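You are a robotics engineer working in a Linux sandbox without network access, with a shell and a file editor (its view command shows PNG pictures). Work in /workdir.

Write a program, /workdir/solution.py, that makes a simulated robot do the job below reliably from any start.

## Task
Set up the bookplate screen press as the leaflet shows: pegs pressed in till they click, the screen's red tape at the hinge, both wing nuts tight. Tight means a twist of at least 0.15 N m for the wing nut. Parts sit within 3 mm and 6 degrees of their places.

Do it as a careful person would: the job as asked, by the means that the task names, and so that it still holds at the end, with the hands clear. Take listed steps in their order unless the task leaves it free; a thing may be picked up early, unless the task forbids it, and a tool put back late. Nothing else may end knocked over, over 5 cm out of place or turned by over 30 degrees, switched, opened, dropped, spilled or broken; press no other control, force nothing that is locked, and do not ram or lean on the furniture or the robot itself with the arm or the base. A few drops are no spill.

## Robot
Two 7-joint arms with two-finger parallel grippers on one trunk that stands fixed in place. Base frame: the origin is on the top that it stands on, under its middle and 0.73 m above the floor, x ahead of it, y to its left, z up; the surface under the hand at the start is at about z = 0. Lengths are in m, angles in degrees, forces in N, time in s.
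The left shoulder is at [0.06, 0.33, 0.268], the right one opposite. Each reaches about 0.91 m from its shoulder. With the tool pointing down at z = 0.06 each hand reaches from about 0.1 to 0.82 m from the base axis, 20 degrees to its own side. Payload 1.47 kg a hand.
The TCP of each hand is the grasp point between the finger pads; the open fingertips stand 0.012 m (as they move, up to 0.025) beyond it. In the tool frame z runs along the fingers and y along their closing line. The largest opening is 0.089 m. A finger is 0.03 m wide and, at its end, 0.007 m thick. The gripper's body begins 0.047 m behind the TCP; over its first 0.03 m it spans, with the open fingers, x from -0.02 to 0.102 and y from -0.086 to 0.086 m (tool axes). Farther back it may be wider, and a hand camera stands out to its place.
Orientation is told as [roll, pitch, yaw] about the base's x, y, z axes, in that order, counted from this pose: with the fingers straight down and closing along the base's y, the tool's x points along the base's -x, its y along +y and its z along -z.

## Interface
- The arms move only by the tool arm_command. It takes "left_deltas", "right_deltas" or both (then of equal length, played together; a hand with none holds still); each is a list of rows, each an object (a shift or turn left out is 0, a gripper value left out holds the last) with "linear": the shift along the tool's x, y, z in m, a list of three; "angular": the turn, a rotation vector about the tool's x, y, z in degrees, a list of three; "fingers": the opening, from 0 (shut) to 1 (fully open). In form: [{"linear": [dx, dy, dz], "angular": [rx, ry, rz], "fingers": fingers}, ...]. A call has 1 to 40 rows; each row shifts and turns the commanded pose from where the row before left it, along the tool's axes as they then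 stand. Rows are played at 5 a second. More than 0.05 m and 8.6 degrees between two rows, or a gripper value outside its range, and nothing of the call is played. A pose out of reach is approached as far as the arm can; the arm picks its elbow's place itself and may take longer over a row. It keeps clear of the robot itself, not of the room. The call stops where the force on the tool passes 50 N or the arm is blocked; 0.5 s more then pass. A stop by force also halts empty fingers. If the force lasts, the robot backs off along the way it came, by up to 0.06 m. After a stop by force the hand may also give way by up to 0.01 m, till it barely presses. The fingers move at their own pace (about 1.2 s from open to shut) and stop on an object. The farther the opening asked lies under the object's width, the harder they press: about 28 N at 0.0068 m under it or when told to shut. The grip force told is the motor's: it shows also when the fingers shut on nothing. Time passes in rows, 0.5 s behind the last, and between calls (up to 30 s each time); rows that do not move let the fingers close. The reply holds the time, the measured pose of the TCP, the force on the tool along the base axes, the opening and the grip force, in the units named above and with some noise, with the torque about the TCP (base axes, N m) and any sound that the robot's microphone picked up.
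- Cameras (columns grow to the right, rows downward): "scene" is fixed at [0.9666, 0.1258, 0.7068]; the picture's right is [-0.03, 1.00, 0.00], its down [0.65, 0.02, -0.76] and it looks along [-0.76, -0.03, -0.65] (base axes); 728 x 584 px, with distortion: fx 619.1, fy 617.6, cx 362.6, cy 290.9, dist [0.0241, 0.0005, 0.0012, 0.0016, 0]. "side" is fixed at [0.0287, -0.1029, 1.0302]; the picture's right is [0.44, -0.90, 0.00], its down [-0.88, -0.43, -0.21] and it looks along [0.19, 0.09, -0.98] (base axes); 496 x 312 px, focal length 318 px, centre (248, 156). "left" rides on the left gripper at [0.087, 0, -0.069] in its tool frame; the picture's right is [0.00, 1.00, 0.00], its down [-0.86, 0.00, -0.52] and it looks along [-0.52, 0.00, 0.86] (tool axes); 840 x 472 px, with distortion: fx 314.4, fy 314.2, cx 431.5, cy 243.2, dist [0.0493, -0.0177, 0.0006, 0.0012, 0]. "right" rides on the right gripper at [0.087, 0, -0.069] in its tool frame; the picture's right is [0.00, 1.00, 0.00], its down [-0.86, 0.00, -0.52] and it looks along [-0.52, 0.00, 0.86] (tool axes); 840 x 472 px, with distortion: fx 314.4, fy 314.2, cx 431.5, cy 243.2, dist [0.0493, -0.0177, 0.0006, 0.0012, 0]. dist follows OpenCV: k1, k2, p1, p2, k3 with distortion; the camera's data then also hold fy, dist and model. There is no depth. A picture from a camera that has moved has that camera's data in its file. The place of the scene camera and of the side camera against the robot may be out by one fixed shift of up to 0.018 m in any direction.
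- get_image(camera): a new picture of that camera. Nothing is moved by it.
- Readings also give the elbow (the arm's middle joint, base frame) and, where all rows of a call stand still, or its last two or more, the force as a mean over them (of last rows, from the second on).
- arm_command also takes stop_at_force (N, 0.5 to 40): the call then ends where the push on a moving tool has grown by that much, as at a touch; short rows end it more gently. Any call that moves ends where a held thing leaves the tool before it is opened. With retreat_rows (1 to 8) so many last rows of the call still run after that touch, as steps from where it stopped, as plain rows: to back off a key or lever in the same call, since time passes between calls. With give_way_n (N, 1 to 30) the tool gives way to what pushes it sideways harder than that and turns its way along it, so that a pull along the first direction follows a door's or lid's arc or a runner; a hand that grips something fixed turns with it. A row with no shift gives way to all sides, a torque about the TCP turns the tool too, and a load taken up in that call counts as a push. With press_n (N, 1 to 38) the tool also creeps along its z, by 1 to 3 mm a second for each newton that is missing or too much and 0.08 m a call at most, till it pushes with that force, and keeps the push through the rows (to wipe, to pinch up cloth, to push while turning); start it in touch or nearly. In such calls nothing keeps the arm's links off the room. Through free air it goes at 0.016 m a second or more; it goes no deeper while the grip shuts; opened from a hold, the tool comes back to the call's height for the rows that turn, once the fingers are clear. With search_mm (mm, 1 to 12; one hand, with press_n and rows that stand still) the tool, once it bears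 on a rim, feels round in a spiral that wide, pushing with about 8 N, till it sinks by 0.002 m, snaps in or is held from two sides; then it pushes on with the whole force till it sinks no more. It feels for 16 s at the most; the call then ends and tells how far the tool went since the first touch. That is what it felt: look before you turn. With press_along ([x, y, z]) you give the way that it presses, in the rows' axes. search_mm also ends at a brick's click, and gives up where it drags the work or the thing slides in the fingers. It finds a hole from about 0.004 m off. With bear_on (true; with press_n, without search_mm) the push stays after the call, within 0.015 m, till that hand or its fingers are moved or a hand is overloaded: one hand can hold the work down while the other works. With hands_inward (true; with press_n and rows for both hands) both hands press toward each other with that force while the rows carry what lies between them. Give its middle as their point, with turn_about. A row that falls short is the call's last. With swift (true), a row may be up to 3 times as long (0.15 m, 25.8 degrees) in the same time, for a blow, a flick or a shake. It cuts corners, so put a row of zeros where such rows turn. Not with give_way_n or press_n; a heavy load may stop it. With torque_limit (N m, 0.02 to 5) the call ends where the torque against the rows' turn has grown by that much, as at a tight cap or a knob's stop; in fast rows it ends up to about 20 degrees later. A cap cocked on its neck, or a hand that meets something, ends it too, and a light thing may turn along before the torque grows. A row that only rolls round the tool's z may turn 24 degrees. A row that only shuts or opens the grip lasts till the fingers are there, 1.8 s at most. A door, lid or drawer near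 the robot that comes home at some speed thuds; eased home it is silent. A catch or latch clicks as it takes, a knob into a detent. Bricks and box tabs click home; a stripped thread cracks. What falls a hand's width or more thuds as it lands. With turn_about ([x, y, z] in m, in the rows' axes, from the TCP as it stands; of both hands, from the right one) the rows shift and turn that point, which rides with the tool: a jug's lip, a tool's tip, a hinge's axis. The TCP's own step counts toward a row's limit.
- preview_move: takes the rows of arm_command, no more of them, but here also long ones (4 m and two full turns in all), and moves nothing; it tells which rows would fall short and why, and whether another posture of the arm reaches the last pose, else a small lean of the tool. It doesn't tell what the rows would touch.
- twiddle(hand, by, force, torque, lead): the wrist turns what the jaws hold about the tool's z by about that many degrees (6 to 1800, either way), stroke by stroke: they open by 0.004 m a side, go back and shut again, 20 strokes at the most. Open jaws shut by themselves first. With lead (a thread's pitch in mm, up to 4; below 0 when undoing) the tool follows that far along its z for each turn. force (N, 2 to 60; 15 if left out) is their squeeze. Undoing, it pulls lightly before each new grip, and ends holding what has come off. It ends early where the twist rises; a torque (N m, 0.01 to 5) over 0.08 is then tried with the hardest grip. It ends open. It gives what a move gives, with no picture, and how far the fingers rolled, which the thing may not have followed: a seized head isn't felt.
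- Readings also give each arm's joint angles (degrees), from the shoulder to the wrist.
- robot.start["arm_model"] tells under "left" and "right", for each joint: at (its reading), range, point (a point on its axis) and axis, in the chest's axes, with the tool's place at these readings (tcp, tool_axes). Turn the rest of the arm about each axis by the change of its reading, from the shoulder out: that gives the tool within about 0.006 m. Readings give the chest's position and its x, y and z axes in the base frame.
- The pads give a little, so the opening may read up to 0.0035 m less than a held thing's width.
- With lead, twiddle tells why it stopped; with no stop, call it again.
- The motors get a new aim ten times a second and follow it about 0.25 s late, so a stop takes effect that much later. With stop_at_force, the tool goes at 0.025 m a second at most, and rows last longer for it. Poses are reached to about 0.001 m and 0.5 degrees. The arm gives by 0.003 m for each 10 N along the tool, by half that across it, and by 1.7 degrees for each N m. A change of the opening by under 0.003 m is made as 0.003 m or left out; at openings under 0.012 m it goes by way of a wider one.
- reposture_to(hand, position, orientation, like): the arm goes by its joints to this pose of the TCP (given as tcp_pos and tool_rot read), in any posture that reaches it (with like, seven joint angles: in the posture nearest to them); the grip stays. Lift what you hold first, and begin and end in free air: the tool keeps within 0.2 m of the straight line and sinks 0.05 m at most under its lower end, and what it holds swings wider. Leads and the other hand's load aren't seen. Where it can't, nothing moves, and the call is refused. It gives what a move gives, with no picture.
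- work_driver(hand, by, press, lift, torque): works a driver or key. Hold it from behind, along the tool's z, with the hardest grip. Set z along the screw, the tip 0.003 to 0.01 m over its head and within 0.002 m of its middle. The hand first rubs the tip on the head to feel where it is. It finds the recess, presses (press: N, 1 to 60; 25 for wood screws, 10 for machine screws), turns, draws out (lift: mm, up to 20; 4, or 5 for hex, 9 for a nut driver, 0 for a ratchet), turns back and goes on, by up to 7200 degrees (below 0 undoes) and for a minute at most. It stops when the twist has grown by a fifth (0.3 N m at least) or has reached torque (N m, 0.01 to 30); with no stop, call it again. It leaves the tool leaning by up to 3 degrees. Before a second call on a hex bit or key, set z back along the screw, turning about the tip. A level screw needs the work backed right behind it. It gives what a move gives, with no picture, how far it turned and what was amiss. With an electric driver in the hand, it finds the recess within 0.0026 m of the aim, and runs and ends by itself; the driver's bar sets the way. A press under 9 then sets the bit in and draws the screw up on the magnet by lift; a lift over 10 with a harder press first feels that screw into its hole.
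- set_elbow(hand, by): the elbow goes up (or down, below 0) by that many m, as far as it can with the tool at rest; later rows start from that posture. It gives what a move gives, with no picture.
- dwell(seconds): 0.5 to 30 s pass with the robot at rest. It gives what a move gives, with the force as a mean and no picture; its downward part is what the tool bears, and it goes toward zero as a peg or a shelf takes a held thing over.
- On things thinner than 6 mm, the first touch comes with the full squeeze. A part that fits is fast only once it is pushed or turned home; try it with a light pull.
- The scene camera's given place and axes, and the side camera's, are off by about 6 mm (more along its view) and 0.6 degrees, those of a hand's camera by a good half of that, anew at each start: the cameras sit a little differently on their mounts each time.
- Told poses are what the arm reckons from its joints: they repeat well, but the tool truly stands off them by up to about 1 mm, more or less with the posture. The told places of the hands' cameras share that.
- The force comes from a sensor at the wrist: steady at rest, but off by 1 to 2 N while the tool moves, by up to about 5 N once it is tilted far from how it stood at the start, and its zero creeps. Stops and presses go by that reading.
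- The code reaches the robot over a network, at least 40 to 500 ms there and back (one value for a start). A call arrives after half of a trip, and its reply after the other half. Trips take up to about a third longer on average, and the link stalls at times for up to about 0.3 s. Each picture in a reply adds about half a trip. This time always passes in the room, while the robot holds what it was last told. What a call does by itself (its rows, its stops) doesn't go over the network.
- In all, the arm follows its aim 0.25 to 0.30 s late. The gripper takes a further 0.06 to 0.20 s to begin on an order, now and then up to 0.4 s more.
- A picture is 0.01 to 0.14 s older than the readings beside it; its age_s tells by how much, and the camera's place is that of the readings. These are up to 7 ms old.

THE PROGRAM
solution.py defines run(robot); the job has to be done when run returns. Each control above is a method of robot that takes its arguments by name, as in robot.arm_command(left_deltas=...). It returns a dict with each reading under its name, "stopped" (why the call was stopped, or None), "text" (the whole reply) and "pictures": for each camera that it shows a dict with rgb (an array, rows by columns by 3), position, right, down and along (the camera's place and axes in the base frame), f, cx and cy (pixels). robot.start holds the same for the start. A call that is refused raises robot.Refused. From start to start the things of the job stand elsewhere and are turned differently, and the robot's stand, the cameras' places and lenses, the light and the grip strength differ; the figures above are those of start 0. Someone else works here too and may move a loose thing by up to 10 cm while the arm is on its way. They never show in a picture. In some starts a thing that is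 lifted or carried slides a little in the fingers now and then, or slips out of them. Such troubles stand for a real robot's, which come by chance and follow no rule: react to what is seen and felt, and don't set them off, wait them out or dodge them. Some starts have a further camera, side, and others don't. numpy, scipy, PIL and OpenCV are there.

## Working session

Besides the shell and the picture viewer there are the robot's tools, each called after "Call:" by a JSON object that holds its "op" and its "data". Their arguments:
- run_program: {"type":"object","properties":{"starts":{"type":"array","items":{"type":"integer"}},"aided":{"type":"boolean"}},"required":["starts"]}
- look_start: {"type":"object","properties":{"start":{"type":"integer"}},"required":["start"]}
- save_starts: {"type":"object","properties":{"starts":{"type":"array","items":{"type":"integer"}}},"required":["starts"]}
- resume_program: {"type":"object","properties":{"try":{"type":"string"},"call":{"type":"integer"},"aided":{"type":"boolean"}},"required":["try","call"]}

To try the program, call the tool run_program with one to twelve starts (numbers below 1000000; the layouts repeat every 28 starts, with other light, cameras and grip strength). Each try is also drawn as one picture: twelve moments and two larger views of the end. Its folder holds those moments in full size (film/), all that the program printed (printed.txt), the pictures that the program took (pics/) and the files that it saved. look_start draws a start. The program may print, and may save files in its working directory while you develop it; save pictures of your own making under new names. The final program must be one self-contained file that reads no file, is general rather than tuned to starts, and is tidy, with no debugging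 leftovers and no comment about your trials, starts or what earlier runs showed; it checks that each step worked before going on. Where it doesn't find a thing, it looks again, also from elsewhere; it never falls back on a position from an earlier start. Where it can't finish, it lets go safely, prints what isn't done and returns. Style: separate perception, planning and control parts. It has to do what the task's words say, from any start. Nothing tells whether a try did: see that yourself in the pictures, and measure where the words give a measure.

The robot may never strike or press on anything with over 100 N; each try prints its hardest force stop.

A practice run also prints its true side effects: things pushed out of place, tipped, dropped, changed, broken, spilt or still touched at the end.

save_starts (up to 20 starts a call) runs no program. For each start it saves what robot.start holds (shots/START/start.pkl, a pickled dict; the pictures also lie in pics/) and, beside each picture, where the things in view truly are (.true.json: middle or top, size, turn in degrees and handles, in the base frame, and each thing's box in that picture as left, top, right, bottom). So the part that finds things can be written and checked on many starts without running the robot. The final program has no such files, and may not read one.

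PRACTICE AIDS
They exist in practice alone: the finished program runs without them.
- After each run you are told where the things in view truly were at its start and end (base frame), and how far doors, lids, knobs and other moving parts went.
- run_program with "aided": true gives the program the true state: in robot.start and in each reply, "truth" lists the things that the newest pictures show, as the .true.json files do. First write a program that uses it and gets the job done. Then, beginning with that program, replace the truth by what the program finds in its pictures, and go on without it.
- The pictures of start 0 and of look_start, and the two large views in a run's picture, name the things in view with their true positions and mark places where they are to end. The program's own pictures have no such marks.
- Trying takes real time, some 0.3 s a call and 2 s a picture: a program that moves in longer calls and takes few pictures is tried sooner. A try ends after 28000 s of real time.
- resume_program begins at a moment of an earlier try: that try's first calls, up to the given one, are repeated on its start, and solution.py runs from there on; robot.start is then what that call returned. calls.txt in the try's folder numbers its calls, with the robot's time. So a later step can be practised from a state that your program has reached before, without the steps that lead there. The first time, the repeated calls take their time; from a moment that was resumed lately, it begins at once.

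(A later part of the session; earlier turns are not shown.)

```bash
cd /workdir && cat src/20_perception.py src/22_fit.py src/24_bench.py
```

```text
# ======================================================================================
# Perception
# ======================================================================================

EDGE_STEP = 0.03

# Ranges of hue, saturation and value, with the press board as white.
PAINTS = {"yellow": ((38, 62), (0.62, 1), (0.4, 9)),
          "black": ((0, 360), (0, 0.45), (0, 0.3)),
          "red": ((345, 372), (0.35, 1), (0.25, 9)),
          "teal": ((180, 205), (0.25, 1), (0.2, 9)),
          "blue": ((206, 235), (0.25, 1), (0.2, 9)),
          "white": ((0, 360), (0, 0.18), (0.55, 9)),
          "steel": ((0, 360), (0, 0.22), (0.25, 9)),
          "pine": ((30, 48), (0.25, 0.62), (0.7, 9)),
          "beech": ((17, 33), (0.35, 1), (0.15, 9)),
          "orange": ((17, 38), (0.62, 1), (0.2, 9))}


@dataclass
class Camera:
    """What is known of a hand camera beyond its told data.

    The mount is its offset from its told place (shift and rotation vector); white is the colour
    in which it shows the press board.
    """
    mount: np.ndarray = field(default_factory=lambda: np.zeros(6))
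    white: np.ndarray = field(default_factory=lambda: np.full(3, 180.0))


class View:
    """A picture of a hand camera with the geometry to measure in it.

    robot lists the blocks of the robot's other parts as they stood at that moment.
    """

    def __init__(self, picture, tool, opening, camera, robot=()):
        self.rgb = picture["rgb"]
        axes = np.array([picture["right"], picture["down"], picture["along"]]).T
        self.told = rigid(Rotation.from_matrix(axes).as_matrix(), picture["position"])
        self.focus = np.array([picture["f"], picture.get("fy", picture["f"])])
        self.middle = np.array([picture["cx"], picture["cy"]])
        self.lens = np.array(picture.get("dist", np.zeros(5)), float)
        self.tool, self.opening, self.camera = tool, opening, camera
        self.robot = list(robot)
        self.remount(camera.mount)

    def remount(self, mount):
        self.pose = self.told @ nudge(mount)

    @property
    def eye(self):
        return self.pose[:3, 3]

    def project(self, points):
        local = (np.asarray(points) - self.eye) @ self.pose[:3, :3]
        flat = np.clip(local[..., :2] / np.maximum(local[..., 2:], MM), -30, 30)
        x, y = flat[..., 0], flat[..., 1]
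        k1, k2, p1, p2, k3 = self.lens
        square = np.minimum(x * x + y * y, 3.0)
        radial = 1 + square * (k1 + square * (k2 + square * k3))
        bent = np.stack([x * radial + 2 * p1 * x * y + p2 * (square + 2 * x * x),
                         y * radial + 2 * p2 * x * y + p1 * (square + 2 * y * y)], -1)
        return bent * self.focus + self.middle

    def rays(self, pixels):
        bent = (np.reshape(pixels, (-1, 1, 2)) - self.middle) / self.focus
        flat = cv2.undistortPoints(bent, np.eye(3), self.lens).reshape(-1, 2)
        return np.c_[flat, np.ones(len(flat))] @ self.pose[:3, :3].T

    def ground(self, pixels, height):
        """Where the lines of sight of some pixels meet a level plane."""
        rays = self.rays(pixels)
        return self.eye + rays * ((height - self.eye[2]) / rays[:, 2:])

    def sample(self, image, points):
        """Looks up a grid of points in an image of this view; outside it reads zero."""
        return look_up(image, self.project(points))

    def cover(self, solids, grow=0):
        """The mask of the pixels that some convex solids cover."""
        mask = np.zeros(self.rgb.shape[:2], np.uint8)
        shares = np.linspace(0, 1, 9)[:, None, None, None]
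        for corners in solids:
            if len(corners) <= 8:
                corners = (corners * shares + corners[:, None] * (1 - shares)).reshape(-1, 3)
            corners = corners[(corners - self.eye) @ self.pose[:3, 2] > 0.01]
            if len(corners) > 2:
                hull = cv2.convexHull(np.int32(self.project(corners) * 8))
                cv2.fillConvexPoly(mask, hull, 1, shift=3)
        return cv2.dilate(mask, disc(grow)) if grow else mask

    @cached_property
    def free(self):
        """The mask of the pixels that the own hand leaves free."""
        hand = finger_boxes(self.opening) + HAND_BOXES[:1]
        mask = 1 - self.cover([transform(self.tool, corners) for corners in hand], 3)
        return np.float32(np.pad(mask[3:-3, 3:-3], 3))

    def shows(self, points, blocks=()):
        """Which points are in the picture and not hidden by the hand or by some blocks."""
        if not len(points):
            return np.zeros(0, bool)
        shown = self.sample(self.free, points[None])[0] > 0.99
        for block in blocks:
            shown &= ~block.hides(points, self.eye)
        return shown

    @cached_property
    def tones(self):
        """The picture, a little smoothed, with the dark tones spread out."""
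        return cv2.GaussianBlur(np.float32(self.rgb / self.camera.white) ** 0.7, (0, 0), 0.6)

    @cached_property
    def edges(self):
        """How sharp an edge runs through each pixel, as a vector at twice its normal's angle."""
        dx, dy = (cv2.Scharr(self.tones, -1, *order) / 32 for order in ((1, 0), (0, 1)))
        doubled = np.dstack([(dx * dx - dy * dy).sum(2), (2 * dx * dy).sum(2)])
        return doubled / (np.linalg.norm(doubled, axis=2, keepdims=True) + EDGE_STEP ** 2)

    @cached_property
    def paints(self):
        """A mask for each paint."""
        balanced = cv2.GaussianBlur(np.float32(self.rgb / self.camera.white), (0, 0), 0.7)
        hue, saturation, value = cv2.split(cv2.cvtColor(balanced, cv2.COLOR_RGB2HSV))
        return {name: np.uint8(((hue - hues[0]) % 360 <= hues[1] - hues[0])
                                 & (saturations[0] <= saturation) & (saturation <= saturations[1])
                                 & (values[0] <= value) & (value <= values[1]))
                for name, (hues, saturations, values) in PAINTS.items()}


def look_up(image, pixels):
    """Reads an image at a grid of pixels; outside it reads zero."""
    return cv2.remap(np.asarray(image, np.float32), np.float32(pixels), None, cv2.INTER_LINEAR)


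def disc(radius):
    return cv2.getStructuringElement(cv2.MORPH_ELLIPSE, (2 * radius + 1,) * 2)


def level_grid(middle, half, pitch):
    """A level, square grid of points; rows run along x, columns along y."""
    ticks = np.arange(-round(half / pitch), round(half / pitch) + 1) * pitch
    x, y = np.meshgrid(ticks, ticks, indexing="ij")
    return np.stack([x, y, 0 * x], -1) + middle


def ring_match(view, grid, pitch):
    """How well the surroundings of each grid point look like one of the board's printed rings."""
    radii = np.linalg.norm(level_grid(np.zeros(3), 12 * MM, pitch), axis=2)
    pattern = 1 - np.exp(-((radii - RING_RADIUS) / (1.1 * MM + 0.3 * pitch)) ** 2)
    pattern[radii < 3 * MM] = 0
    patch = cv2.copyMakeBorder(view.sample(view.rgb[..., 2], grid), *[len(radii) // 2] * 4,
                               cv2.BORDER_REPLICATE)
    return cv2.matchTemplate(patch, pattern.astype(np.float32), cv2.TM_CCOEFF_NORMED)


def spot_board(view):
    """The rough pose of the empty board from the pattern of its rings, or None."""
    pitch = 1 * MM
    grid = level_grid(np.r_[view.eye[:2], BOARD_TOP], 0.33, pitch)
    match = ring_match(view, grid, pitch) * (view.sample(view.free, grid) > 0.99)
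    match = np.clip(cv2.dilate(match, disc(2)) - 0.3, 0, 0.35)
    middle, best = RINGS.mean(0) * (1, 1, 0), (0, None)
    for yaw in range(-40, 41, 2):
        steps = np.rint(transform(turn("z", yaw), RINGS - middle)[:, :2] / pitch).astype(int)
        total = cv2.blur(sum(np.roll(match, -step, (0, 1)) for step in steps), (3, 3))
        if total.max() > best[0]:
            place = grid.reshape(-1, 3)[total.argmax()] * (1, 1, 0)
            best = (total.max(), shift(*place) @ turn("z", yaw) @ shift(*-middle))
    return best[1] if best[0] > 1.1 else None


def measure_ring(view, guess):
    """The pixel of the middle of the ring near a point, or None."""
    pitch = 0.5 * MM
    grid = level_grid(guess, 24 * MM, pitch)
    match = ring_match(view, grid, pitch)
    if match.max() < 0.55:
        return None
    middle = grid.reshape(-1, 3)[match.argmax()].copy()
    angles = np.linspace(0, 2 * np.pi, 48, endpoint=False)
    spokes = np.c_[np.cos(angles), np.sin(angles), 0 * angles]
    radii = RING_RADIUS + np.linspace(-3, 3, 61) * MM
    for _ in range(3):
        profiles = view.sample(view.rgb[..., 2], middle + spokes[:, None] * radii[:, None])
        ink = np.percentile(profiles, 80, axis=1)[:, None] - profiles
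        ink = np.maximum(ink - 0.25 * ink.max(1, keepdims=True), 1e-6)
        found = (ink * radii).sum(1) / ink.sum(1)
        design = spokes + (0, 0, 1)
        circle = np.linalg.lstsq(design, found, rcond=None)[0]
        middle[:2] += circle[:2]
    return view.project(middle) if np.std(design @ circle - found) < 0.3 * MM else None


def calibrate(camera, views, board):
    """Finds a camera's mount and white from several views of the empty board.

    Returns the board's pose as this camera's arm reckons it.
    """
    sightings = [(view, ring, pixel) for view in views for ring in RINGS
                 if (pixel := measure_ring(view, transform(board, ring))) is not None]
    if len(sightings) < 12:
        raise Trouble("the rings on the board are not clear enough to calibrate the camera")
    spreads = np.array([4 * MM] * 3 + [0.01] * 3 + [0.05, 0.05, 1 * MM, 0.1])

    def moved(values):
        return board @ nudge(np.r_[values[6:9], 0, 0, values[9]])

    def misses(values):
        for view in views:
            view.remount(values[:6])
        errors = [view.project(transform(moved(values), ring)) - pixel
                  for view, ring, pixel in sightings]
        return np.r_[np.ravel(errors) / 0.4, values / spreads]

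    solution = least_squares(misses, np.zeros(10), x_scale=spreads, loss="soft_l1")
    if np.median(np.abs(misses(solution.x))) > 2:
        raise Trouble("the board moved while the camera was calibrated")
    camera.mount, board = solution.x[:6], moved(solution.x)
    blank = transform(board, level_grid((-0.16, -0.02, BOARD_TOP), 20 * MM, 2 * MM))
    colours = np.concatenate([view.sample(view.rgb, blank) for view in views])
    camera.white = np.median(colours, axis=(0, 1))
    return board


class Sketch:
    """How a shape at some pose would look in a view, given the blocks that may hide it."""

    def __init__(self, view, shape, pose, others=()):
        self.view, self.shape, self.pose, self.others = view, shape, pose, others
        self.eye = transform(invert(pose), view.eye)
        drawn = shape.outline(self.eye)
        self.drawn = drawn[self._shown(shape.points[drawn])]
        self.points = transform(pose, shape.points[self.drawn])
        self.pixels = view.project(self.points)
        ahead = view.project(self.points + MM * shape.tangents[self.drawn] @ pose[:3, :3].T)
        along = ahead - self.pixels
        lengths = np.linalg.norm(along, axis=1) + 1e-9
        self.along = along / lengths[:, None]
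        self.across = self.along[:, ::-1] * (1, -1)
        self.weights = lengths / lengths.max(initial=1e-9)
        self.share = len(self.drawn) / max(1, len(drawn))

    def _shown(self, points):
        return self.view.shows(transform(self.pose, points), self.others)

    def _moved(self, points, shifts):
        """Pixels of some points, for each of several small shifts."""
        pixels = self.view.project(points + np.vstack([np.zeros(3), MM * np.eye(3)])[:, None])
        return pixels[0] + np.tensordot(shifts / MM, pixels[1:] - pixels[0], 1)

    def edge_match(self, shifts=np.zeros((1, 3)), edges=None):
        """For each shift of the shape, how well its outline lies on edges of the picture."""
        if not len(self.points):
            return np.zeros(len(shifts))
        x, y = self.across.T
        wanted = np.c_[x * x - y * y, 2 * x * y] * (self.weights / self.weights.sum())[:, None]
        found = look_up(self.view.edges if edges is None else edges,
                        self._moved(self.points, shifts))
        return found.reshape(len(shifts), -1) @ wanted.ravel()

    def paint_match(self, shifts=np.zeros((1, 3))):
        """For each shift of the shape, the share of its surface that has the right colour."""
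        total, count = np.zeros(len(shifts)), 0
        for paint, dabs in self.shape.dabs.items():
            dabs = dabs[~self.shape.hides(dabs, self.eye)]
            dabs = dabs[self._shown(dabs)]
            if len(dabs):
                pixels = self._moved(transform(self.pose, dabs), shifts)
                total += look_up(self.view.paints[paint], pixels).sum(1) / len(dabs) ** 0.5
                count += len(dabs) ** 0.5
        return total / max(1, count)

    def edge_offsets(self, reach):
        """How far across the outline the picture's edge lies at each point, and how clear it is."""
        ticks = np.arange(-np.ceil(4 * reach) - 2, np.ceil(4 * reach) + 3) / 2
        lines = self.pixels[:, None] + self.across[:, None] * ticks[:, None]
        tones = sum(look_up(self.view.tones, lines + side * self.along[:, None])
                    for side in (-1, 0, 1)) / 3
        slopes, ticks = np.linalg.norm(tones[:, 2:] - tones[:, :-2], axis=2), ticks[1:-1]
        before, at, after, ticks = slopes[:, :-2], slopes[:, 1:-1], slopes[:, 2:], ticks[1:-1]
        clear = at ** 2 / (at ** 2 + EDGE_STEP ** 2) * ((at >= before) & (at > after))
        best = (clear * at ** 0.3 * np.exp(-0.5 * (ticks / reach) ** 2)).argmax(1)
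        before, at, after, clear = (rows[np.arange(len(best)), best]
                                    for rows in (before, at, after, clear))
        fraction = (after - before) / np.maximum(8 * at - 4 * (before + after), 1e-6)
        return ticks[best] + fraction, clear

    def equations(self, tries, reach):
        """How each of some poses moves the outline's points, how they should move, and weights."""
        moved = self.view.project([transform(pose, self.shape.points[self.drawn]) for pose in tries])
        offsets, clear = self.edge_offsets(reach)
        return (((moved - self.pixels) * self.across).sum(2).T, offsets,
                clear * self.weights * min(2, 150 / len(offsets)))


@dataclass
class Fit:
    """A pose of a shape with how well its edges and its colours agree with the pictures."""
    pose: np.ndarray
    edge: float
    paint: float
    share: float

    @property
    def score(self):
        return self.edge + 0.5 * self.paint

    def convinces(self, kind):
        return self.edge > kind.clarity and self.paint > 0.3 and self.share > 0.4


class Fitter:
    """Fits a shape that is somewhere near a pose to some views, with blocks that may hide it."""

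    def __init__(self, shape, near, views, blocks=(), span=10 * MM):
        self.shape, self.views, self.span = shape, views, span
        self.middle = transform(near, shape.middle)
        self.hiders = []
        for view in views:
            line = np.linspace(self.middle, view.eye, 30)
            self.hiders.append([block for block in [*blocks, *view.robot]
                                if block.distance(line).min() < shape.radius + span + 10 * MM])

    def sketches(self, pose):
        return [Sketch(view, self.shape, pose, hiders)
                for view, hiders in zip(self.views, self.hiders)]

    def judge(self, pose):
        sketches = self.sketches(pose)
        shares = np.array([sketch.share for sketch in sketches]) + 1e-9
        matches = [(sketch.edge_match()[0], sketch.paint_match()[0]) for sketch in sketches]
        return Fit(pose, *np.average(matches, axis=0, weights=shares), shares.max())

    def refine(self, pose, spreads, axes=np.eye(3), reach=3.0):
        """Moves the shape till its outline lies on the edges that are within reach (pixels).

        The spreads tell how far it may shift (mm) along and turn (degrees) about the given axes.
        """
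        frame = rigid(axes, transform(pose, self.shape.middle))
        units = np.array(spreads) * np.repeat([MM, np.radians(1)], 3)
        inside, values = invert(frame) @ pose, np.zeros(6)
        for reach in np.geomspace(reach, 0.9, 6):
            pose, *tries = [frame @ nudge((values + 0.01 * step) * units) @ inside
                            for step in np.vstack([np.zeros(6), np.eye(6)])]
            rows = [sketch.equations(tries, reach) for sketch in self.sketches(pose)
                    if len(sketch.points) > 5]
            if not rows:
                break
            moves, offsets, weights = map(np.concatenate, zip(*rows))
            slopes, step = moves / 0.01, np.zeros(6)
            for scale in (reach, 0.6 * reach, 0.4 * reach, 0.4 * reach):
                trust = weights / (1 + ((offsets - slopes @ step) / scale) ** 2)
                step = np.linalg.solve(slopes.T * trust @ slopes + np.eye(6),
                                       slopes.T * trust @ offsets - values)
            values += step
        return self.judge(frame @ nudge(values * units) @ inside)

    def search(self, guesses, spreads, axes=np.eye(3), keep=4):
        """The best fit among some poses, each of which may be off by the span along two axes."""
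        blur = max(1 * MM, 0.05 * self.shape.radius)
        shifts = level_grid(np.zeros(3), self.span, max(blur, self.span / 12))
        shifts = shifts.reshape(-1, 3) @ axes.T
        widths = [blur * view.focus[0] / np.linalg.norm(view.eye - self.middle)
                  for view in self.views]
        fields = [cv2.GaussianBlur(view.edges, (0, 0), width)
                  for view, width in zip(self.views, widths)]
        ranked = []
        for pose in guesses:
            sketches = self.sketches(pose)
            scores = sum(sketch.share * (sketch.edge_match(shifts, edges)
                                         + 0.5 * sketch.paint_match(shifts))
                         for sketch, edges in zip(sketches, fields))
            scores /= sum(sketch.share for sketch in sketches) + 0.05
            ranked.append((scores.max(), shift(*shifts[scores.argmax()]) @ pose))
        starts = []
        for _, pose in sorted(ranked, key=lambda entry: -entry[0]):
            if len(starts) < keep and all(np.any(np.greater(gap(pose, other), (10 * MM, 24)))
                                          for other in starts):
                starts.append(pose)
        return max((self.refine(pose, spreads, axes, max(3, *widths)) for pose in starts),
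                   key=lambda fit: fit.score)


def locate_leaflet(views, board):
    """The leaflet's pose, from the border of its pale face against the table."""
    def contrast(poses, inner, outer):
        total = np.zeros(len(poses))
        points = np.array([transform(pose @ LEAFLET_LEAN, np.r_[inner, outer]) for pose in poses])
        for view in views:
            pale, free = (view.sample(mask, points).reshape(len(poses), 2, -1)
                          for mask in (view.paints["steel"], view.free))
            total += ((pale[:, 0] - pale[:, 1]) * free.min(1)).sum(1)
        return poses[total.argmax()]

    def lower_edge(z):
        return box([0], range(-120, 121, 10), [z])

    def side_edges(y):
        return box([0], (-y, y), range(5, 120, 6))

    half = LEAFLET_HALF_WIDTH / MM
    pose = contrast([board @ at(x) @ turn("z", yaw) for x in range(40, 110) for yaw in range(-5, 6)],
                    lower_edge(3), lower_edge(-2))
    return contrast([pose @ at(y=y) for y in range(-130, 131)],
                    side_edges(half - 3), side_edges(half + 3))


@dataclass(eq=False)
class Thing:
    """A loose thing and where it was last seen."""
    kind: Kind
    pose: np.ndarray
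    score: float = 0.0

    @property
    def middle(self):
        return transform(self.pose, self.kind.shape.middle)

    @property
    def blocks(self):
        return self.kind.shape.blocks(self.pose)

    def overlaps(self, other):
        """Whether two things take the same room, so that one of them must be a mistake."""
        sizes = self.kind.shape.radius, other.kind.shape.radius
        alike = bool(self.kind.seats) == bool(other.kind.seats)
        return alike and max(sizes) < 2.5 * min(sizes) and (
            np.linalg.norm((self.middle - other.middle)[:2]) < 0.6 * max(sizes))


def fit_resting(kind, sight, views, span, others, floor=0.0):
    """The best fit of a thing that rests somehow on a line of sight, given by two points."""
    guesses = []
    for rest in kind.rests:
        middle = transform(shift(z=floor) @ rest, kind.shape.middle)
        place = sight[0] + (sight[1] - sight[0]) * (middle - sight[0])[2] / (sight[1] - sight[0])[2]
        period = kind.period if slant(rest) < 1 else 360
        guesses += [shift(*place) @ turn("z", yaw) @ shift(*-middle) @ shift(z=floor) @ rest
                    for yaw in range(0, max(1, period - 9), 10)]
    return Fitter(kind.shape, guesses[0], views, others, span).search(guesses, kind.spreads)


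class Bench:
    """What is known of the press, of the things round it and of the room."""
    SEARCH_ORDER = [SCREEN, PLATEN, JAW, YELLOW_PEG, BLACK_PEG, RACK, JAW_REST, SPACER, NUT,
                    SQUEEGEE]

    def __init__(self, board, leaflet):
        self.board, self.leaflet = board, leaflet_blocks(leaflet)
        self.table = transform(board, TABLE_TOP)
        self.walls = [Block.around(board, box((-40, 600), (-1000, -600), (0, 900))),
                      Block.around(board, box((270, 600), (-900, 900), (0, 900)))]
        self.loose, self.fitted = [], []

    def fitted_blocks(self):
        return [block for part in self.fitted
                for block in part.kind.shape.blocks(self.board @ part.pose)]

    def press_blocks(self):
        return BOARD.blocks(self.board) + self.fitted_blocks()

    def blocks(self, but=None):
        """Everything that stands on the table."""
        return (MAST + self.leaflet + self.press_blocks()
                + [block for thing in self.loose if thing is not but for block in thing.blocks])

    def missing(self, kind):
        """How many things of a kind are neither on the press nor known to lie somewhere."""
        return max(1, len(kind.seats)) - sum(t.kind is kind for t in self.loose + self.fitted)

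    def discover(self, views):
        """Looks in some views for all the things that are missing."""
        for by_colour in (True, False):
            for kind in self.SEARCH_ORDER:
                if self.missing(kind):
                    self._discover(kind, views, by_colour)

    def _discover(self, kind, views, by_colour):
        radius, blocks, found = kind.shape.radius, self.blocks(), []
        seeds = sorted((seed for view in views for seed in self._seeds(kind, view, by_colour)),
                       key=lambda seed: seed[0] + 0.2 * seed[1])
        for _, misfit, place, view in seeds[:12]:
            if all(np.linalg.norm((thing.middle - place)[:2]) > radius or thing.score < 1
                   for thing in found):
                witnesses = sorted((v for v in views if v is not view and v.shows(place[None])[0]),
                                   key=lambda v: np.linalg.norm(v.eye - place))[:1]
                fit = fit_resting(kind, (view.eye, place), [view] + witnesses,
                                  (0.4 + misfit) * radius + 2 * MM, blocks)
                if fit.convinces(kind):
                    found.append(Thing(kind, fit.pose, fit.score * min(1.0, fit.share + 0.2)))
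        for thing in sorted(found, key=lambda thing: -thing.score):
            rivals = [other for other in self.loose if other.overlaps(thing)]
            if self.missing(kind) and all(other.score < thing.score for other in rivals):
                self.loose = [other for other in self.loose if other not in rivals] + [thing]

    def _seeds(self, kind, view, by_colour):
        """Places of patches in a view that no known thing explains and that have the right size."""
        on_furniture = by_colour and kind.seats
        covers = (MAST + self.leaflet + self.press_blocks() + view.robot
                  + [block for thing in self.loose if thing.kind.seats or not on_furniture
                     for block in thing.blocks])
        unexplained = (np.uint8(view.free) & view.cover([self.table])
                       & (1 - view.cover([block.corners for block in covers], 3)))
        mask = view.paints[kind.paint] if by_colour else np.linalg.norm(view.edges, axis=2) > 0.5
        mask = cv2.morphologyEx(np.uint8(mask) & unexplained, cv2.MORPH_CLOSE, disc(3))
        height = transform(kind.rests[0], kind.shape.middle)[2]
        for contour in cv2.findContours(mask, cv2.RETR_EXTERNAL, cv2.CHAIN_APPROX_SIMPLE)[0]:
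            if len(contour) > 3:
                rim = np.float32(view.ground(contour.astype(float), height)[:, :2])
                middle, sides, _ = cv2.minAreaRect(rim)
                size = np.hypot(*sides) / (2 * kind.shape.radius)
                if 0.4 < size < 1.9 and min(sides) > 0.15 * kind.shape.radius:
                    place = np.r_[middle, height]
                    yield np.linalg.norm(view.eye - place), abs(size - 1), place, view
```

```bash
cd /workdir && cat src/30_planning.py src/32_choice.py src/40_control.py
```

```text
# ======================================================================================
# Planning
# ======================================================================================

def skin(corners, spacing):
    """Points spread over the surface of the box around some corners."""
    ticks = [np.linspace(a, b, int(np.ceil((b - a) / spacing)) + 1)
             for a, b in zip(corners.min(0), corners.max(0))]
    grid = np.stack(np.meshgrid(*ticks, indexing="ij"), -1)
    inner = np.zeros(grid.shape[:3], bool)
    inner[1:-1, 1:-1, 1:-1] = True
    return grid[~inner]


@lru_cache(maxsize=64)
def hand_skin(opening, coarse=False):
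    """Points on the fingers and on the rest of the hand, in the tool frame."""
    fingers, scale = finger_boxes(opening), 2.5 * MM if coarse else MM
    return (np.vstack([skin(corners, 5 * scale) for corners in fingers[:4]]),
            np.vstack([skin(corners, 8 * scale) for corners in fingers[4:]]
                      + [skin(corners, 16 * MM) for corners in HAND_BOXES]))


def clearance(points, blocks, radius=0.0, enough=0.05):
    """The least distance from some spheres to the blocks, capped at what is enough."""
    points = points.reshape(-1, 3)
    middle = (points.min(0) + points.max(0)) / 2
    spread = np.linalg.norm(points - middle, axis=1).max() + radius + enough
    return min([enough] + [float(block.distance(points).min()) - radius for block in blocks
                           if block.distance(middle) < spread])


class Kinematics:
    """One arm's joints: forward and inverse, for many postures at once."""
    LINK_RADIUS = 0.055

    def __init__(self, start, side):
        model = start["arm_model"][side]
        chest = rigid(np.array(start["chest axes"]).T, start["chest position"])
        self.zero = np.array(model["at"], float)
        self.low, self.high = np.array(model["range"], float).T
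        self.points = transform(chest, model["point"])
        self.axes = np.array(model["axis"]) @ chest[:3, :3].T
        self.axes /= np.linalg.norm(self.axes, axis=1, keepdims=True)
        axes = Rotation.from_matrix(np.array(model["tool_axes"]).T).as_matrix()
        self.tool = chest @ rigid(axes, model["tcp"])
        self.base = self.points[0]
        self.sense = np.sign(self.axes[0, 2])

    def forward(self, joints):
        """Tool poses, and each joint's point and axis, for rows of joint angles."""
        angles = np.radians(np.atleast_2d(joints) - self.zero)
        chain = np.tile(np.eye(4), (len(angles), 1, 1))
        points, axes = np.empty((2, len(angles), 7, 3))
        for k, (point, axis) in enumerate(zip(self.points, self.axes)):
            points[:, k] = chain[:, :3, :3] @ point + chain[:, :3, 3]
            axes[:, k] = chain[:, :3, :3] @ axis
            cross, angle = np.cross(np.eye(3), axis), angles[:, k, None, None]
            link = np.tile(np.eye(4), (len(angles), 1, 1))
            link[:, :3, :3] += np.sin(angle) * cross + (1 - np.cos(angle)) * (cross @ cross)
            link[:, :3, 3] = point - link[:, :3, :3] @ point
            chain = chain @ link
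        return chain @ self.tool, points, axes

    def solve(self, targets, seed=None):
        """Elbow-up postures for tool poses, and whether each reaches its pose."""
        targets = np.reshape(targets, (-1, 4, 4))
        joints = self._guess(targets) if seed is None else np.broadcast_to(seed, (len(targets), 7))
        free = np.array([1, 1, 0.1, 1, 1, 1, 1])
        for _ in range(30):
            tools, points, axes = self.forward(joints)
            spin = targets[:, :3, :3] @ tools[:, :3, :3].transpose(0, 2, 1)
            error = np.c_[targets[:, :3, 3] - tools[:, :3, 3],
                          0.3 * Rotation.from_matrix(spin).as_rotvec()]
            reached = np.linalg.norm(error, axis=1) < 0.5 * MM
            if reached.all():
                break
            levers = np.cross(axes, tools[:, None, :3, 3] - points)
            slopes = np.concatenate([levers, 0.3 * axes], axis=2) * free[:, None]
            normal = slopes.transpose(0, 2, 1) @ slopes + 1e-4 * np.eye(6)
            step = np.degrees(slopes @ np.linalg.solve(normal, error[..., None]))[..., 0] * free
            step /= np.maximum(1, np.abs(step).max(1, keepdims=True) / 20)
            joints = joints + step
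            if seed is None:
                joints[:, 6] = (joints[:, 6] + 180) % 360 - 180
            joints[:, :6] = np.clip(joints[:, :6], self.low[:6], self.high[:6])
        return joints, reached

    def upright(self, joints):
        """The posture that holds the tool at the same pose with the elbow straight up."""
        (posture,), (reached,) = self.solve(self.forward(joints)[0])
        posture[6] += 360 * np.round((joints[6] - posture[6]) / 360)
        return posture if reached else joints

    def bearing(self, points):
        """The angle of the first joint that faces each point."""
        away = points - self.base
        return self.sense * np.degrees(np.arctan2(away[..., 1], away[..., 0]))

    def _guess(self, targets):
        joints = np.tile([0.0, -10, 0, 135, 0, 55, 0], (len(targets), 1))
        joints[:, 0] = self.bearing(targets[:, :3, 3] - 0.22 * targets[:, :3, 2])
        tools, _, axes = self.forward(joints)
        spin = tools[:, :3, :3].transpose(0, 2, 1) @ targets[:, :3, :3]
        twist = np.arctan2(spin[:, 1, 0] - spin[:, 0, 1], spin[:, 0, 0] + spin[:, 1, 1])
        joints[:, 6] = np.degrees(twist) * np.sign((axes[:, 6] * tools[:, :3, 2]).sum(1))
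        return joints

    def strain(self, joints):
        """Zero for an easy posture; one and more near a joint's end or a singular posture."""
        joints = np.atleast_2d(joints)
        easy = np.array([(-120, 120), (-60, 55), (-40, 40), (60, 160), (-70, 70), (30, 110),
                         (-140, 140)])
        hard = np.array([(-170, 170), (-100, 90), (-100, 100), (20, 177), (-130, 130), (10, 160),
                         (-168, 168)])
        share = (joints[..., None] - easy) / (hard - easy)
        return (np.maximum(share, 0) ** 2).max((1, 2))

    def link_spheres(self, joints):
        """Middles of the spheres that fill the upper arm, the forearm and the wrist."""
        _, points, _ = self.forward(joints)
        shares = np.linspace(0, 1, 7)[:, None]
        return np.concatenate([points[:, a, None] * (1 - shares) + points[:, b, None] * shares
                               for a, b in ((1, 3), (3, 4), (4, 6))], axis=1)

    def blocks(self, joints, opening):
        """The whole arm as an obstacle."""
        tool = self.forward(joints)[0][0]
        return (self.column()
                + [Block(shift(*middle), np.zeros(3), self.LINK_RADIUS + 5 * MM)
                   for middle in self.link_spheres(joints)[0]]
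                + [Block.around(tool, corners) for corners in HAND_BOXES + finger_boxes(opening)])

    def column(self):
        """The fixed foot of the arm."""
        foot = shift(*self.base[:2])
        return [Block.around(foot, box((0, 0), (0, 0), (0, 170)), 48 * MM),
                Block.around(foot, box((0, 0), (0, 0), (220, 280)), 68 * MM),
                Block.around(foot, box((0, 0), (0, 0), (-80, -50)), 78 * MM),
                Block.around(foot, box((-100, -40), (-30, 30), (0, 70)))]


class Router:
    """Finds clear ways for one arm among the blocks."""
    MARGIN = 15 * MM

    def __init__(self, kinematics, blocks, opening, load=None):
        self.kinematics, self.blocks = kinematics, blocks
        self.points = np.vstack(hand_skin(opening, coarse=True) + (() if load is None else (load,)))

    def room(self, joints):
        """The clearance of hand, load and links in each posture."""
        tools = self.kinematics.forward(joints)[0]
        links = self.kinematics.link_spheres(joints)
        column = self.kinematics.column()
        return np.array([min(clearance(transform(tool, self.points), self.blocks + column),
                             clearance(spheres, self.blocks, Kinematics.LINK_RADIUS))
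                         for tool, spheres in zip(tools, links)])

    def route(self, start, goal):
        """Postures from one posture to another, or None."""
        start = self.kinematics.upright(start)
        least = np.minimum(self.MARGIN, self.room([start, goal]) - 2 * MM)
        for stops in self._detours(start, goal):
            path = np.vstack([np.linspace(a, b, int(np.abs(b - a).max() / 4) + 2)[1:]
                              for a, b in zip(stops, stops[1:])])
            places = self.kinematics.forward(np.vstack([start, path]))[0][:, :3, 3]
            ends = np.linalg.norm(places[1:, None] - places[[0, -1]], axis=2)
            needed = np.minimum(self.MARGIN, (least + 0.15 * ends).min(1))
            if (self.room(path) >= needed).all():
                return path
        return None

    def _detours(self, start, goal):
        """Ways to try: straight, over the top, and with the hand drawn in toward the arm's foot."""
        yield [start, goal]
        ends = self.kinematics.forward([start, goal])[0]
        for height in (0.13, 0.2, 0.28, 0.36):
            raised = ends.copy()
            raised[:, 2, 3] = np.maximum(ends[:, 2, 3], height)
            tops, reached = self.kinematics.solve(raised, np.array([start, goal]))
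            tops = np.where(reached[:, None], tops, [start, goal])
            yield [start, *tops, goal]
            for radius in (0.3, 0.21):
                near = shift(*self.kinematics.base[:2]) @ shift(radius, 0, height) @ DOWN
                tucked = tops.copy()
                tucked[:, 1:6] = self.kinematics.solve(near)[0][0, 1:6]
                tucked[:, 0] = self.kinematics.bearing(raised[:, :3, 3])
                for spins in (tops[:, 6], tops[0, 6], tops[1, 6]):
                    tucked[:, 6] = spins
                    yield [start, tops[0], *tucked, tops[1], goal]


def sight_pose(target, distance, yaw, lean):
    """The tool pose that shows a point in the free part of the picture.

    The line of sight has the given compass direction and leans that far from the vertical.
    """
    return (shift(*target) @ turn("z", yaw) @ turn("y", -lean) @ shift(z=distance)
            @ turn("y", 20) @ DOWN @ shift(*-CAMERA_SEAT))



STAND_OFF = 45 * MM
LIFT = 16 * MM
HOVER = 10 * MM


def raised(pose, height):
    return shift(z=height) @ pose


def backed(tool, distance):
    return tool @ shift(z=-distance)


def load_skin(kind, held):
    """Points on a held part, in the tool frame."""
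    return np.vstack([transform(held, skin(corners, 10 * MM)) for corners in kind.shape.solids])


@dataclass
class Plan:
    """A tool pose that was chosen for one arm."""
    side: str
    tool: np.ndarray
    joints: np.ndarray
    opening: float
    cost: float
    grasp: Grasp = None


class Planner:
    """Chooses tool poses for one arm: easy to reach and with room round the hand."""

    def __init__(self, side, kinematics, blocks):
        self.side, self.kinematics, self.blocks = side, kinematics, blocks
        self.with_column = blocks + kinematics.column()

    def crowding(self, way, joints, opening):
        """Zero where the arm has plenty of room along some poses, infinite where it has none."""
        fingers, body = hand_skin(opening)
        nearest = min(clearance(transform(pose, fingers), self.with_column, enough=2 * MM)
                      for pose in way)
        if nearest < 0.8 * MM:
            return np.inf
        room = min(clearance(self.kinematics.link_spheres(joints), self.blocks,
                             Kinematics.LINK_RADIUS),
                   *[clearance(transform(pose, body), self.with_column) for pose in way])
        if room < 4 * MM:
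            return np.inf
        beside = clearance(transform(raised(way[0], 5 * MM), fingers), self.with_column)
        return max(0, 1 - beside / (7 * MM)) + max(0, 1 - room / (25 * MM))

    def cheapest(self, ways, openings, costs=0.0, limit=np.inf, allowed=lambda way: True):
        """The best of some ways, each a list of poses of which the first is the goal, or None.

        The first opening is the best; the others are for lack of room.
        """
        if not len(ways):
            return None
        ways = np.array(ways)
        joints, reached = self.kinematics.solve(ways[:, 0])
        ends, also_reached = self.kinematics.solve(ways[:, -1], joints)
        strains = np.maximum(self.kinematics.strain(joints), self.kinematics.strain(ends))
        costs = np.where(reached & also_reached & (strains < 1), costs + 1.5 * strains, np.inf)
        best = None
        for k in np.argsort(costs):
            if costs[k] >= limit:
                break
            for rank, opening in enumerate(openings if allowed(ways[k]) else ()):
                cost = costs[k] + 0.3 * rank + self.crowding(ways[k], joints[k], opening)
                if cost < limit:
                    best, limit = Plan(self.side, ways[k, 0], joints[k], opening, cost), cost
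                if cost < costs[k] + 0.4:
                    break
        return best

    def sight(self, target, distance, yaws, leans, costs=0.0):
        """A pose from which the camera has a free view of a point; costs go by yaw and lean."""
        def unhidden(way):
            eye = transform(way[0], CAMERA_SEAT)
            points = level_grid(target + (0, 0, 10 * MM), 12 * MM, 12 * MM).reshape(-1, 3)
            return not any(block.hides(points, eye).any() and block.distance(target) > 8 * MM
                           for block in self.with_column)

        ways = [[sight_pose(target, distance, yaw, lean)] for yaw in yaws for lean in leans]
        costs = np.broadcast_to(costs, (len(yaws), len(leans))).ravel()
        return self.cheapest(ways, [MAX_OPENING], costs, allowed=unhidden)

    def pick(self, thing, grasp, limit=np.inf):
        """The best way to apply a grasp to a thing that lies somewhere."""
        def lifts_freely(way):
            load = load_skin(thing.kind, invert(way[0]) @ thing.pose)
            return all(clearance(transform(pose, load), self.with_column, enough=4 * MM) > 3 * MM
                       for pose in way_out(way[0]))

        tools = [thing.pose @ twin @ grasp.tool for twin in thing.kind.twins]
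        ways = [[backed(tool, STAND_OFF * share) for share in (0, 0.4, 1)] + way_out(tool)
                for tool in tools if tool[2, 2] < -0.64 and abs(tool[2, 1]) < 0.15]
        openings = [min(MAX_OPENING, grasp.width + gain * MM) for gain in (14, 7)]
        plan = self.cheapest(ways, openings, grasp.cost, limit, lifts_freely)
        return plan and replace(plan, grasp=grasp)

    def put(self, kind, held, width, seat):
        """The best way to set a part, held at a pose in the tool frame, into a seat."""
        tools = [seat @ twin @ invert(held) for twin in kind.twins]
        ways = [[raised(tool, (kind.entry + HOVER) * share) for share in (0, 0.5, 1)]
                for tool in tools]
        return self.cheapest(ways, [width + gain * MM for gain in (8, 4)])


def way_out(tool):
    """The poses through which a part is lifted: straight up, then back along the fingers."""
    return [raised(tool, LIFT), backed(raised(tool, LIFT), STAND_OFF - LIFT)]


def hands_fit(giver_opening, taker, taker_opening):
    """The room between two hands at a handover; taker is one tool's pose in the other's frame."""
    blocks = [Block.around(np.eye(4), corners)
              for corners in finger_boxes(giver_opening) + HAND_BOXES]
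    fingers, body = hand_skin(taker_opening)
    return min(min(clearance(transform(backed(taker, back), fingers), blocks),
                   clearance(transform(backed(taker, back), body), blocks) - 8 * MM)
               for back in (0, 15 * MM, STAND_OFF))


def plan_handover(giver, taker, kind, held, width, seat):
    """Plans for two arms' planners by which a held part passes to a grasp that can seat it."""
    options = []
    for grasp in (grasp for grasp in kind.puts if slant(grasp.tips) < 1):
        put = taker.put(kind, invert(grasp.tool), grasp.width, seat)
        for twin in kind.twins if put else ():
            other = held @ twin @ grasp.tool
            square = max(abs(other[1, 1]), abs(other[0, 1]), abs(other[2, 1])) > 0.995
            if square and (room := hands_fit(width + 6 * MM, other, grasp.width + 9 * MM)) > MM:
                blind = other[2, 0] < -0.5
                options.append((put.cost + grasp.cost + blind - min(room, 5 * MM) / (10 * MM),
                                other, grasp))
    best = None
    for cost, other, grasp in sorted(options, key=lambda option: option[0])[:4]:
        plans = meeting(giver, taker, transform(held, kind.shape.middle), width, other, grasp)
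        if plans and (best is None or cost + plans[0].cost + plans[1].cost < best[0]):
            best = (cost + plans[0].cost + plans[1].cost, *plans)
    return best


def meeting(giver, taker, middle, width, other, grasp):
    """Where two hands best meet, both slanting down, with the taker at a pose on the giver."""
    across = np.array([0, 0, 1]) - other[:3, 2]
    up = -np.array([0, 0, 1]) - other[:3, 2]
    up = up if np.linalg.norm(up) > 0.3 else np.array([1.0, 0, 0])
    axes = np.array([across, np.cross(up, across), np.cross(across, np.cross(up, across))])
    frame = rigid((axes / np.linalg.norm(axes, axis=1, keepdims=True)).T, middle)
    toward = heading(rigid(np.tile((taker.kinematics.base - giver.kinematics.base)[:, None], 3)))
    tools = np.array([shift(x, y, z) @ turn("z", toward + yaw) @ turn("x", roll) @ invert(frame)
                      for x in (0.2, 0.26, 0.32) for y in (-0.08, 0, 0.08) for z in (0.13, 0.17)
                      for yaw in (-50, -25, 0, 25, 50) for roll in (-25, 0, 25)])
    costs = tools[:, 2, 3]
    for planner, poses in ((giver, tools), (taker, tools @ other)):
        joints, reached = planner.kinematics.solve(poses)
        costs = costs + np.where(reached, planner.kinematics.strain(joints), np.inf)
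    for tool in tools[np.argsort(costs)[:40]]:
        plans = [planner.cheapest([[pose, backed(pose, STAND_OFF)]], [opening], limit=1.5)
                 for planner, pose, opening in ((giver, tool, width + 6 * MM),
                                                (taker, tool @ other, grasp.width + 9 * MM))]
        if all(plans):
            return plans[0], replace(plans[1], grasp=grasp)
    return None


def plan_fetch(planners, thing, seat):
    """The pick with which a thing can be brought to a seat, by one hand if possible, or None."""
    kind, best, least = thing.kind, None, np.inf
    for grasp in sorted(kind.puts, key=lambda grasp: grasp.cost):
        for planner in planners:
            pick = planner.pick(thing, grasp, least)
            put = pick and planner.put(kind, invert(grasp.tool), grasp.width, seat)
            if put and pick.cost + put.cost < least:
                best, least = pick, pick.cost + put.cost
    if best:
        return best
    picks = [(planner.pick(thing, grasp), planner, other) for grasp in kind.takes
             for planner, other in (planners, planners[::-1])]
    for pick, planner, other in sorted((p for p in picks if p[0]), key=lambda p: p[0].cost):
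        if pick.cost < least:
            passing = plan_handover(planner, other, kind, invert(pick.grasp.tool),
                                    pick.grasp.width, seat)
            if passing and pick.cost + passing[0] < least:
                best, least = pick, pick.cost + passing[0]
    return best

# ======================================================================================
# Control
# ======================================================================================

class Hand:
    """One arm with its gripper and camera; it keeps track of the commanded pose."""
    ROW_SHIFT, ROW_TURN, CALL_ROWS = 45 * MM, 8.0, 40

    def __init__(self, robot, side):
        self.robot, self.side = robot, side
        self.kinematics = Kinematics(robot.start, side)
        self.reply = robot.start
        self.aim = self.pose
        self.mount = np.zeros(7)

    def _reading(self, name):
        return np.array(self.reply[f"{self.side}_{name}"], float)

    @property
    def pose(self):
        rotation = Rotation.from_euler("xyz", self._reading("tool_rot"), degrees=True).as_matrix()
        return rigid(rotation, self._reading("tcp_pos")) @ DOWN

    @property
    def joints(self):
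        return self._reading("joint angles")

    @property
    def opening(self):
        return float(self._reading("grip_width"))

    @property
    def force(self):
        return self._reading("force")

    @property
    def fell_short(self):
        return any("out of reach" in key for key in self.reply)

    def _rows(self, start, poses, step=ROW_SHIFT, twist=ROW_TURN):
        rows = []
        for goal in poses:
            distance, angle = gap(start, goal)
            count = max(1, int(np.ceil(max(distance / step, angle / twist) - 1e-6)))
            marks = [blend(start, goal, k / count) for k in range(count + 1)]
            for a, b in zip(marks, marks[1:]):
                linear, angular = difference(a, b)
                rows.append({"linear": linear.tolist(), "angular": angular.tolist()})
            start = goal
        return rows

    def send(self, rows, **options):
        self.reply = self.robot.arm_command(**{f"{self.side}_deltas": rows}, **options)

    def follow(self, poses, step=ROW_SHIFT, twist=ROW_TURN, opening=None, **options):
        """Moves through some poses; tells whether the last one was reached."""
        rows = self._rows(self.aim, poses, step, twist)
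        if opening is not None:
            rows[0]["fingers"] = min(1.0, opening / MAX_OPENING)
        for first in range(0, len(rows), self.CALL_ROWS):
            self.send(rows[first:first + self.CALL_ROWS], **options)
            if self.reply["stopped"] or self.fell_short:
                self.aim = self.pose
                return False
        self.aim = poses[-1]
        return True

    def can_follow(self, poses):
        rows = self._rows(self.aim, poses, 0.2, 45)[:self.CALL_ROWS]
        try:
            reply = self.robot.preview_move(**{f"{self.side}_deltas": rows})
        except self.robot.Refused:
            return False
        return not any("fall short" in key for key in reply)

    def grip(self, opening):
        self.send([{"fingers": float(np.clip(opening / MAX_OPENING, 0, 1))}])

    def rest(self, seconds=0.5):
        self.reply = self.robot.dwell(seconds=seconds)

    def sweep(self, path, goal, opening=None):
        """Follows a route of postures with the tool and ends at the goal pose."""
        poses, kept = self.kinematics.forward(path)[0], [self.aim]
        for pose, after in zip(poses, poses[1:]):
            distance, angle = gap(kept[-1], after)
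            if distance > self.ROW_SHIFT or angle > self.ROW_TURN:
                kept.append(pose)
        return self.follow(kept[1:] + [goal], opening=opening)

    def reposture(self, goal, joints):
        angles = Rotation.from_matrix((goal @ DOWN)[:3, :3]).as_euler("xyz", degrees=True)
        try:
            self.reply = self.robot.reposture_to(hand=self.side, position=goal[:3, 3].tolist(),
                                                 orientation=angles.tolist(), like=joints.tolist())
        except self.robot.Refused:
            return False
        self.aim = self.pose if self.reply["stopped"] else goal
        return not self.reply["stopped"]
```

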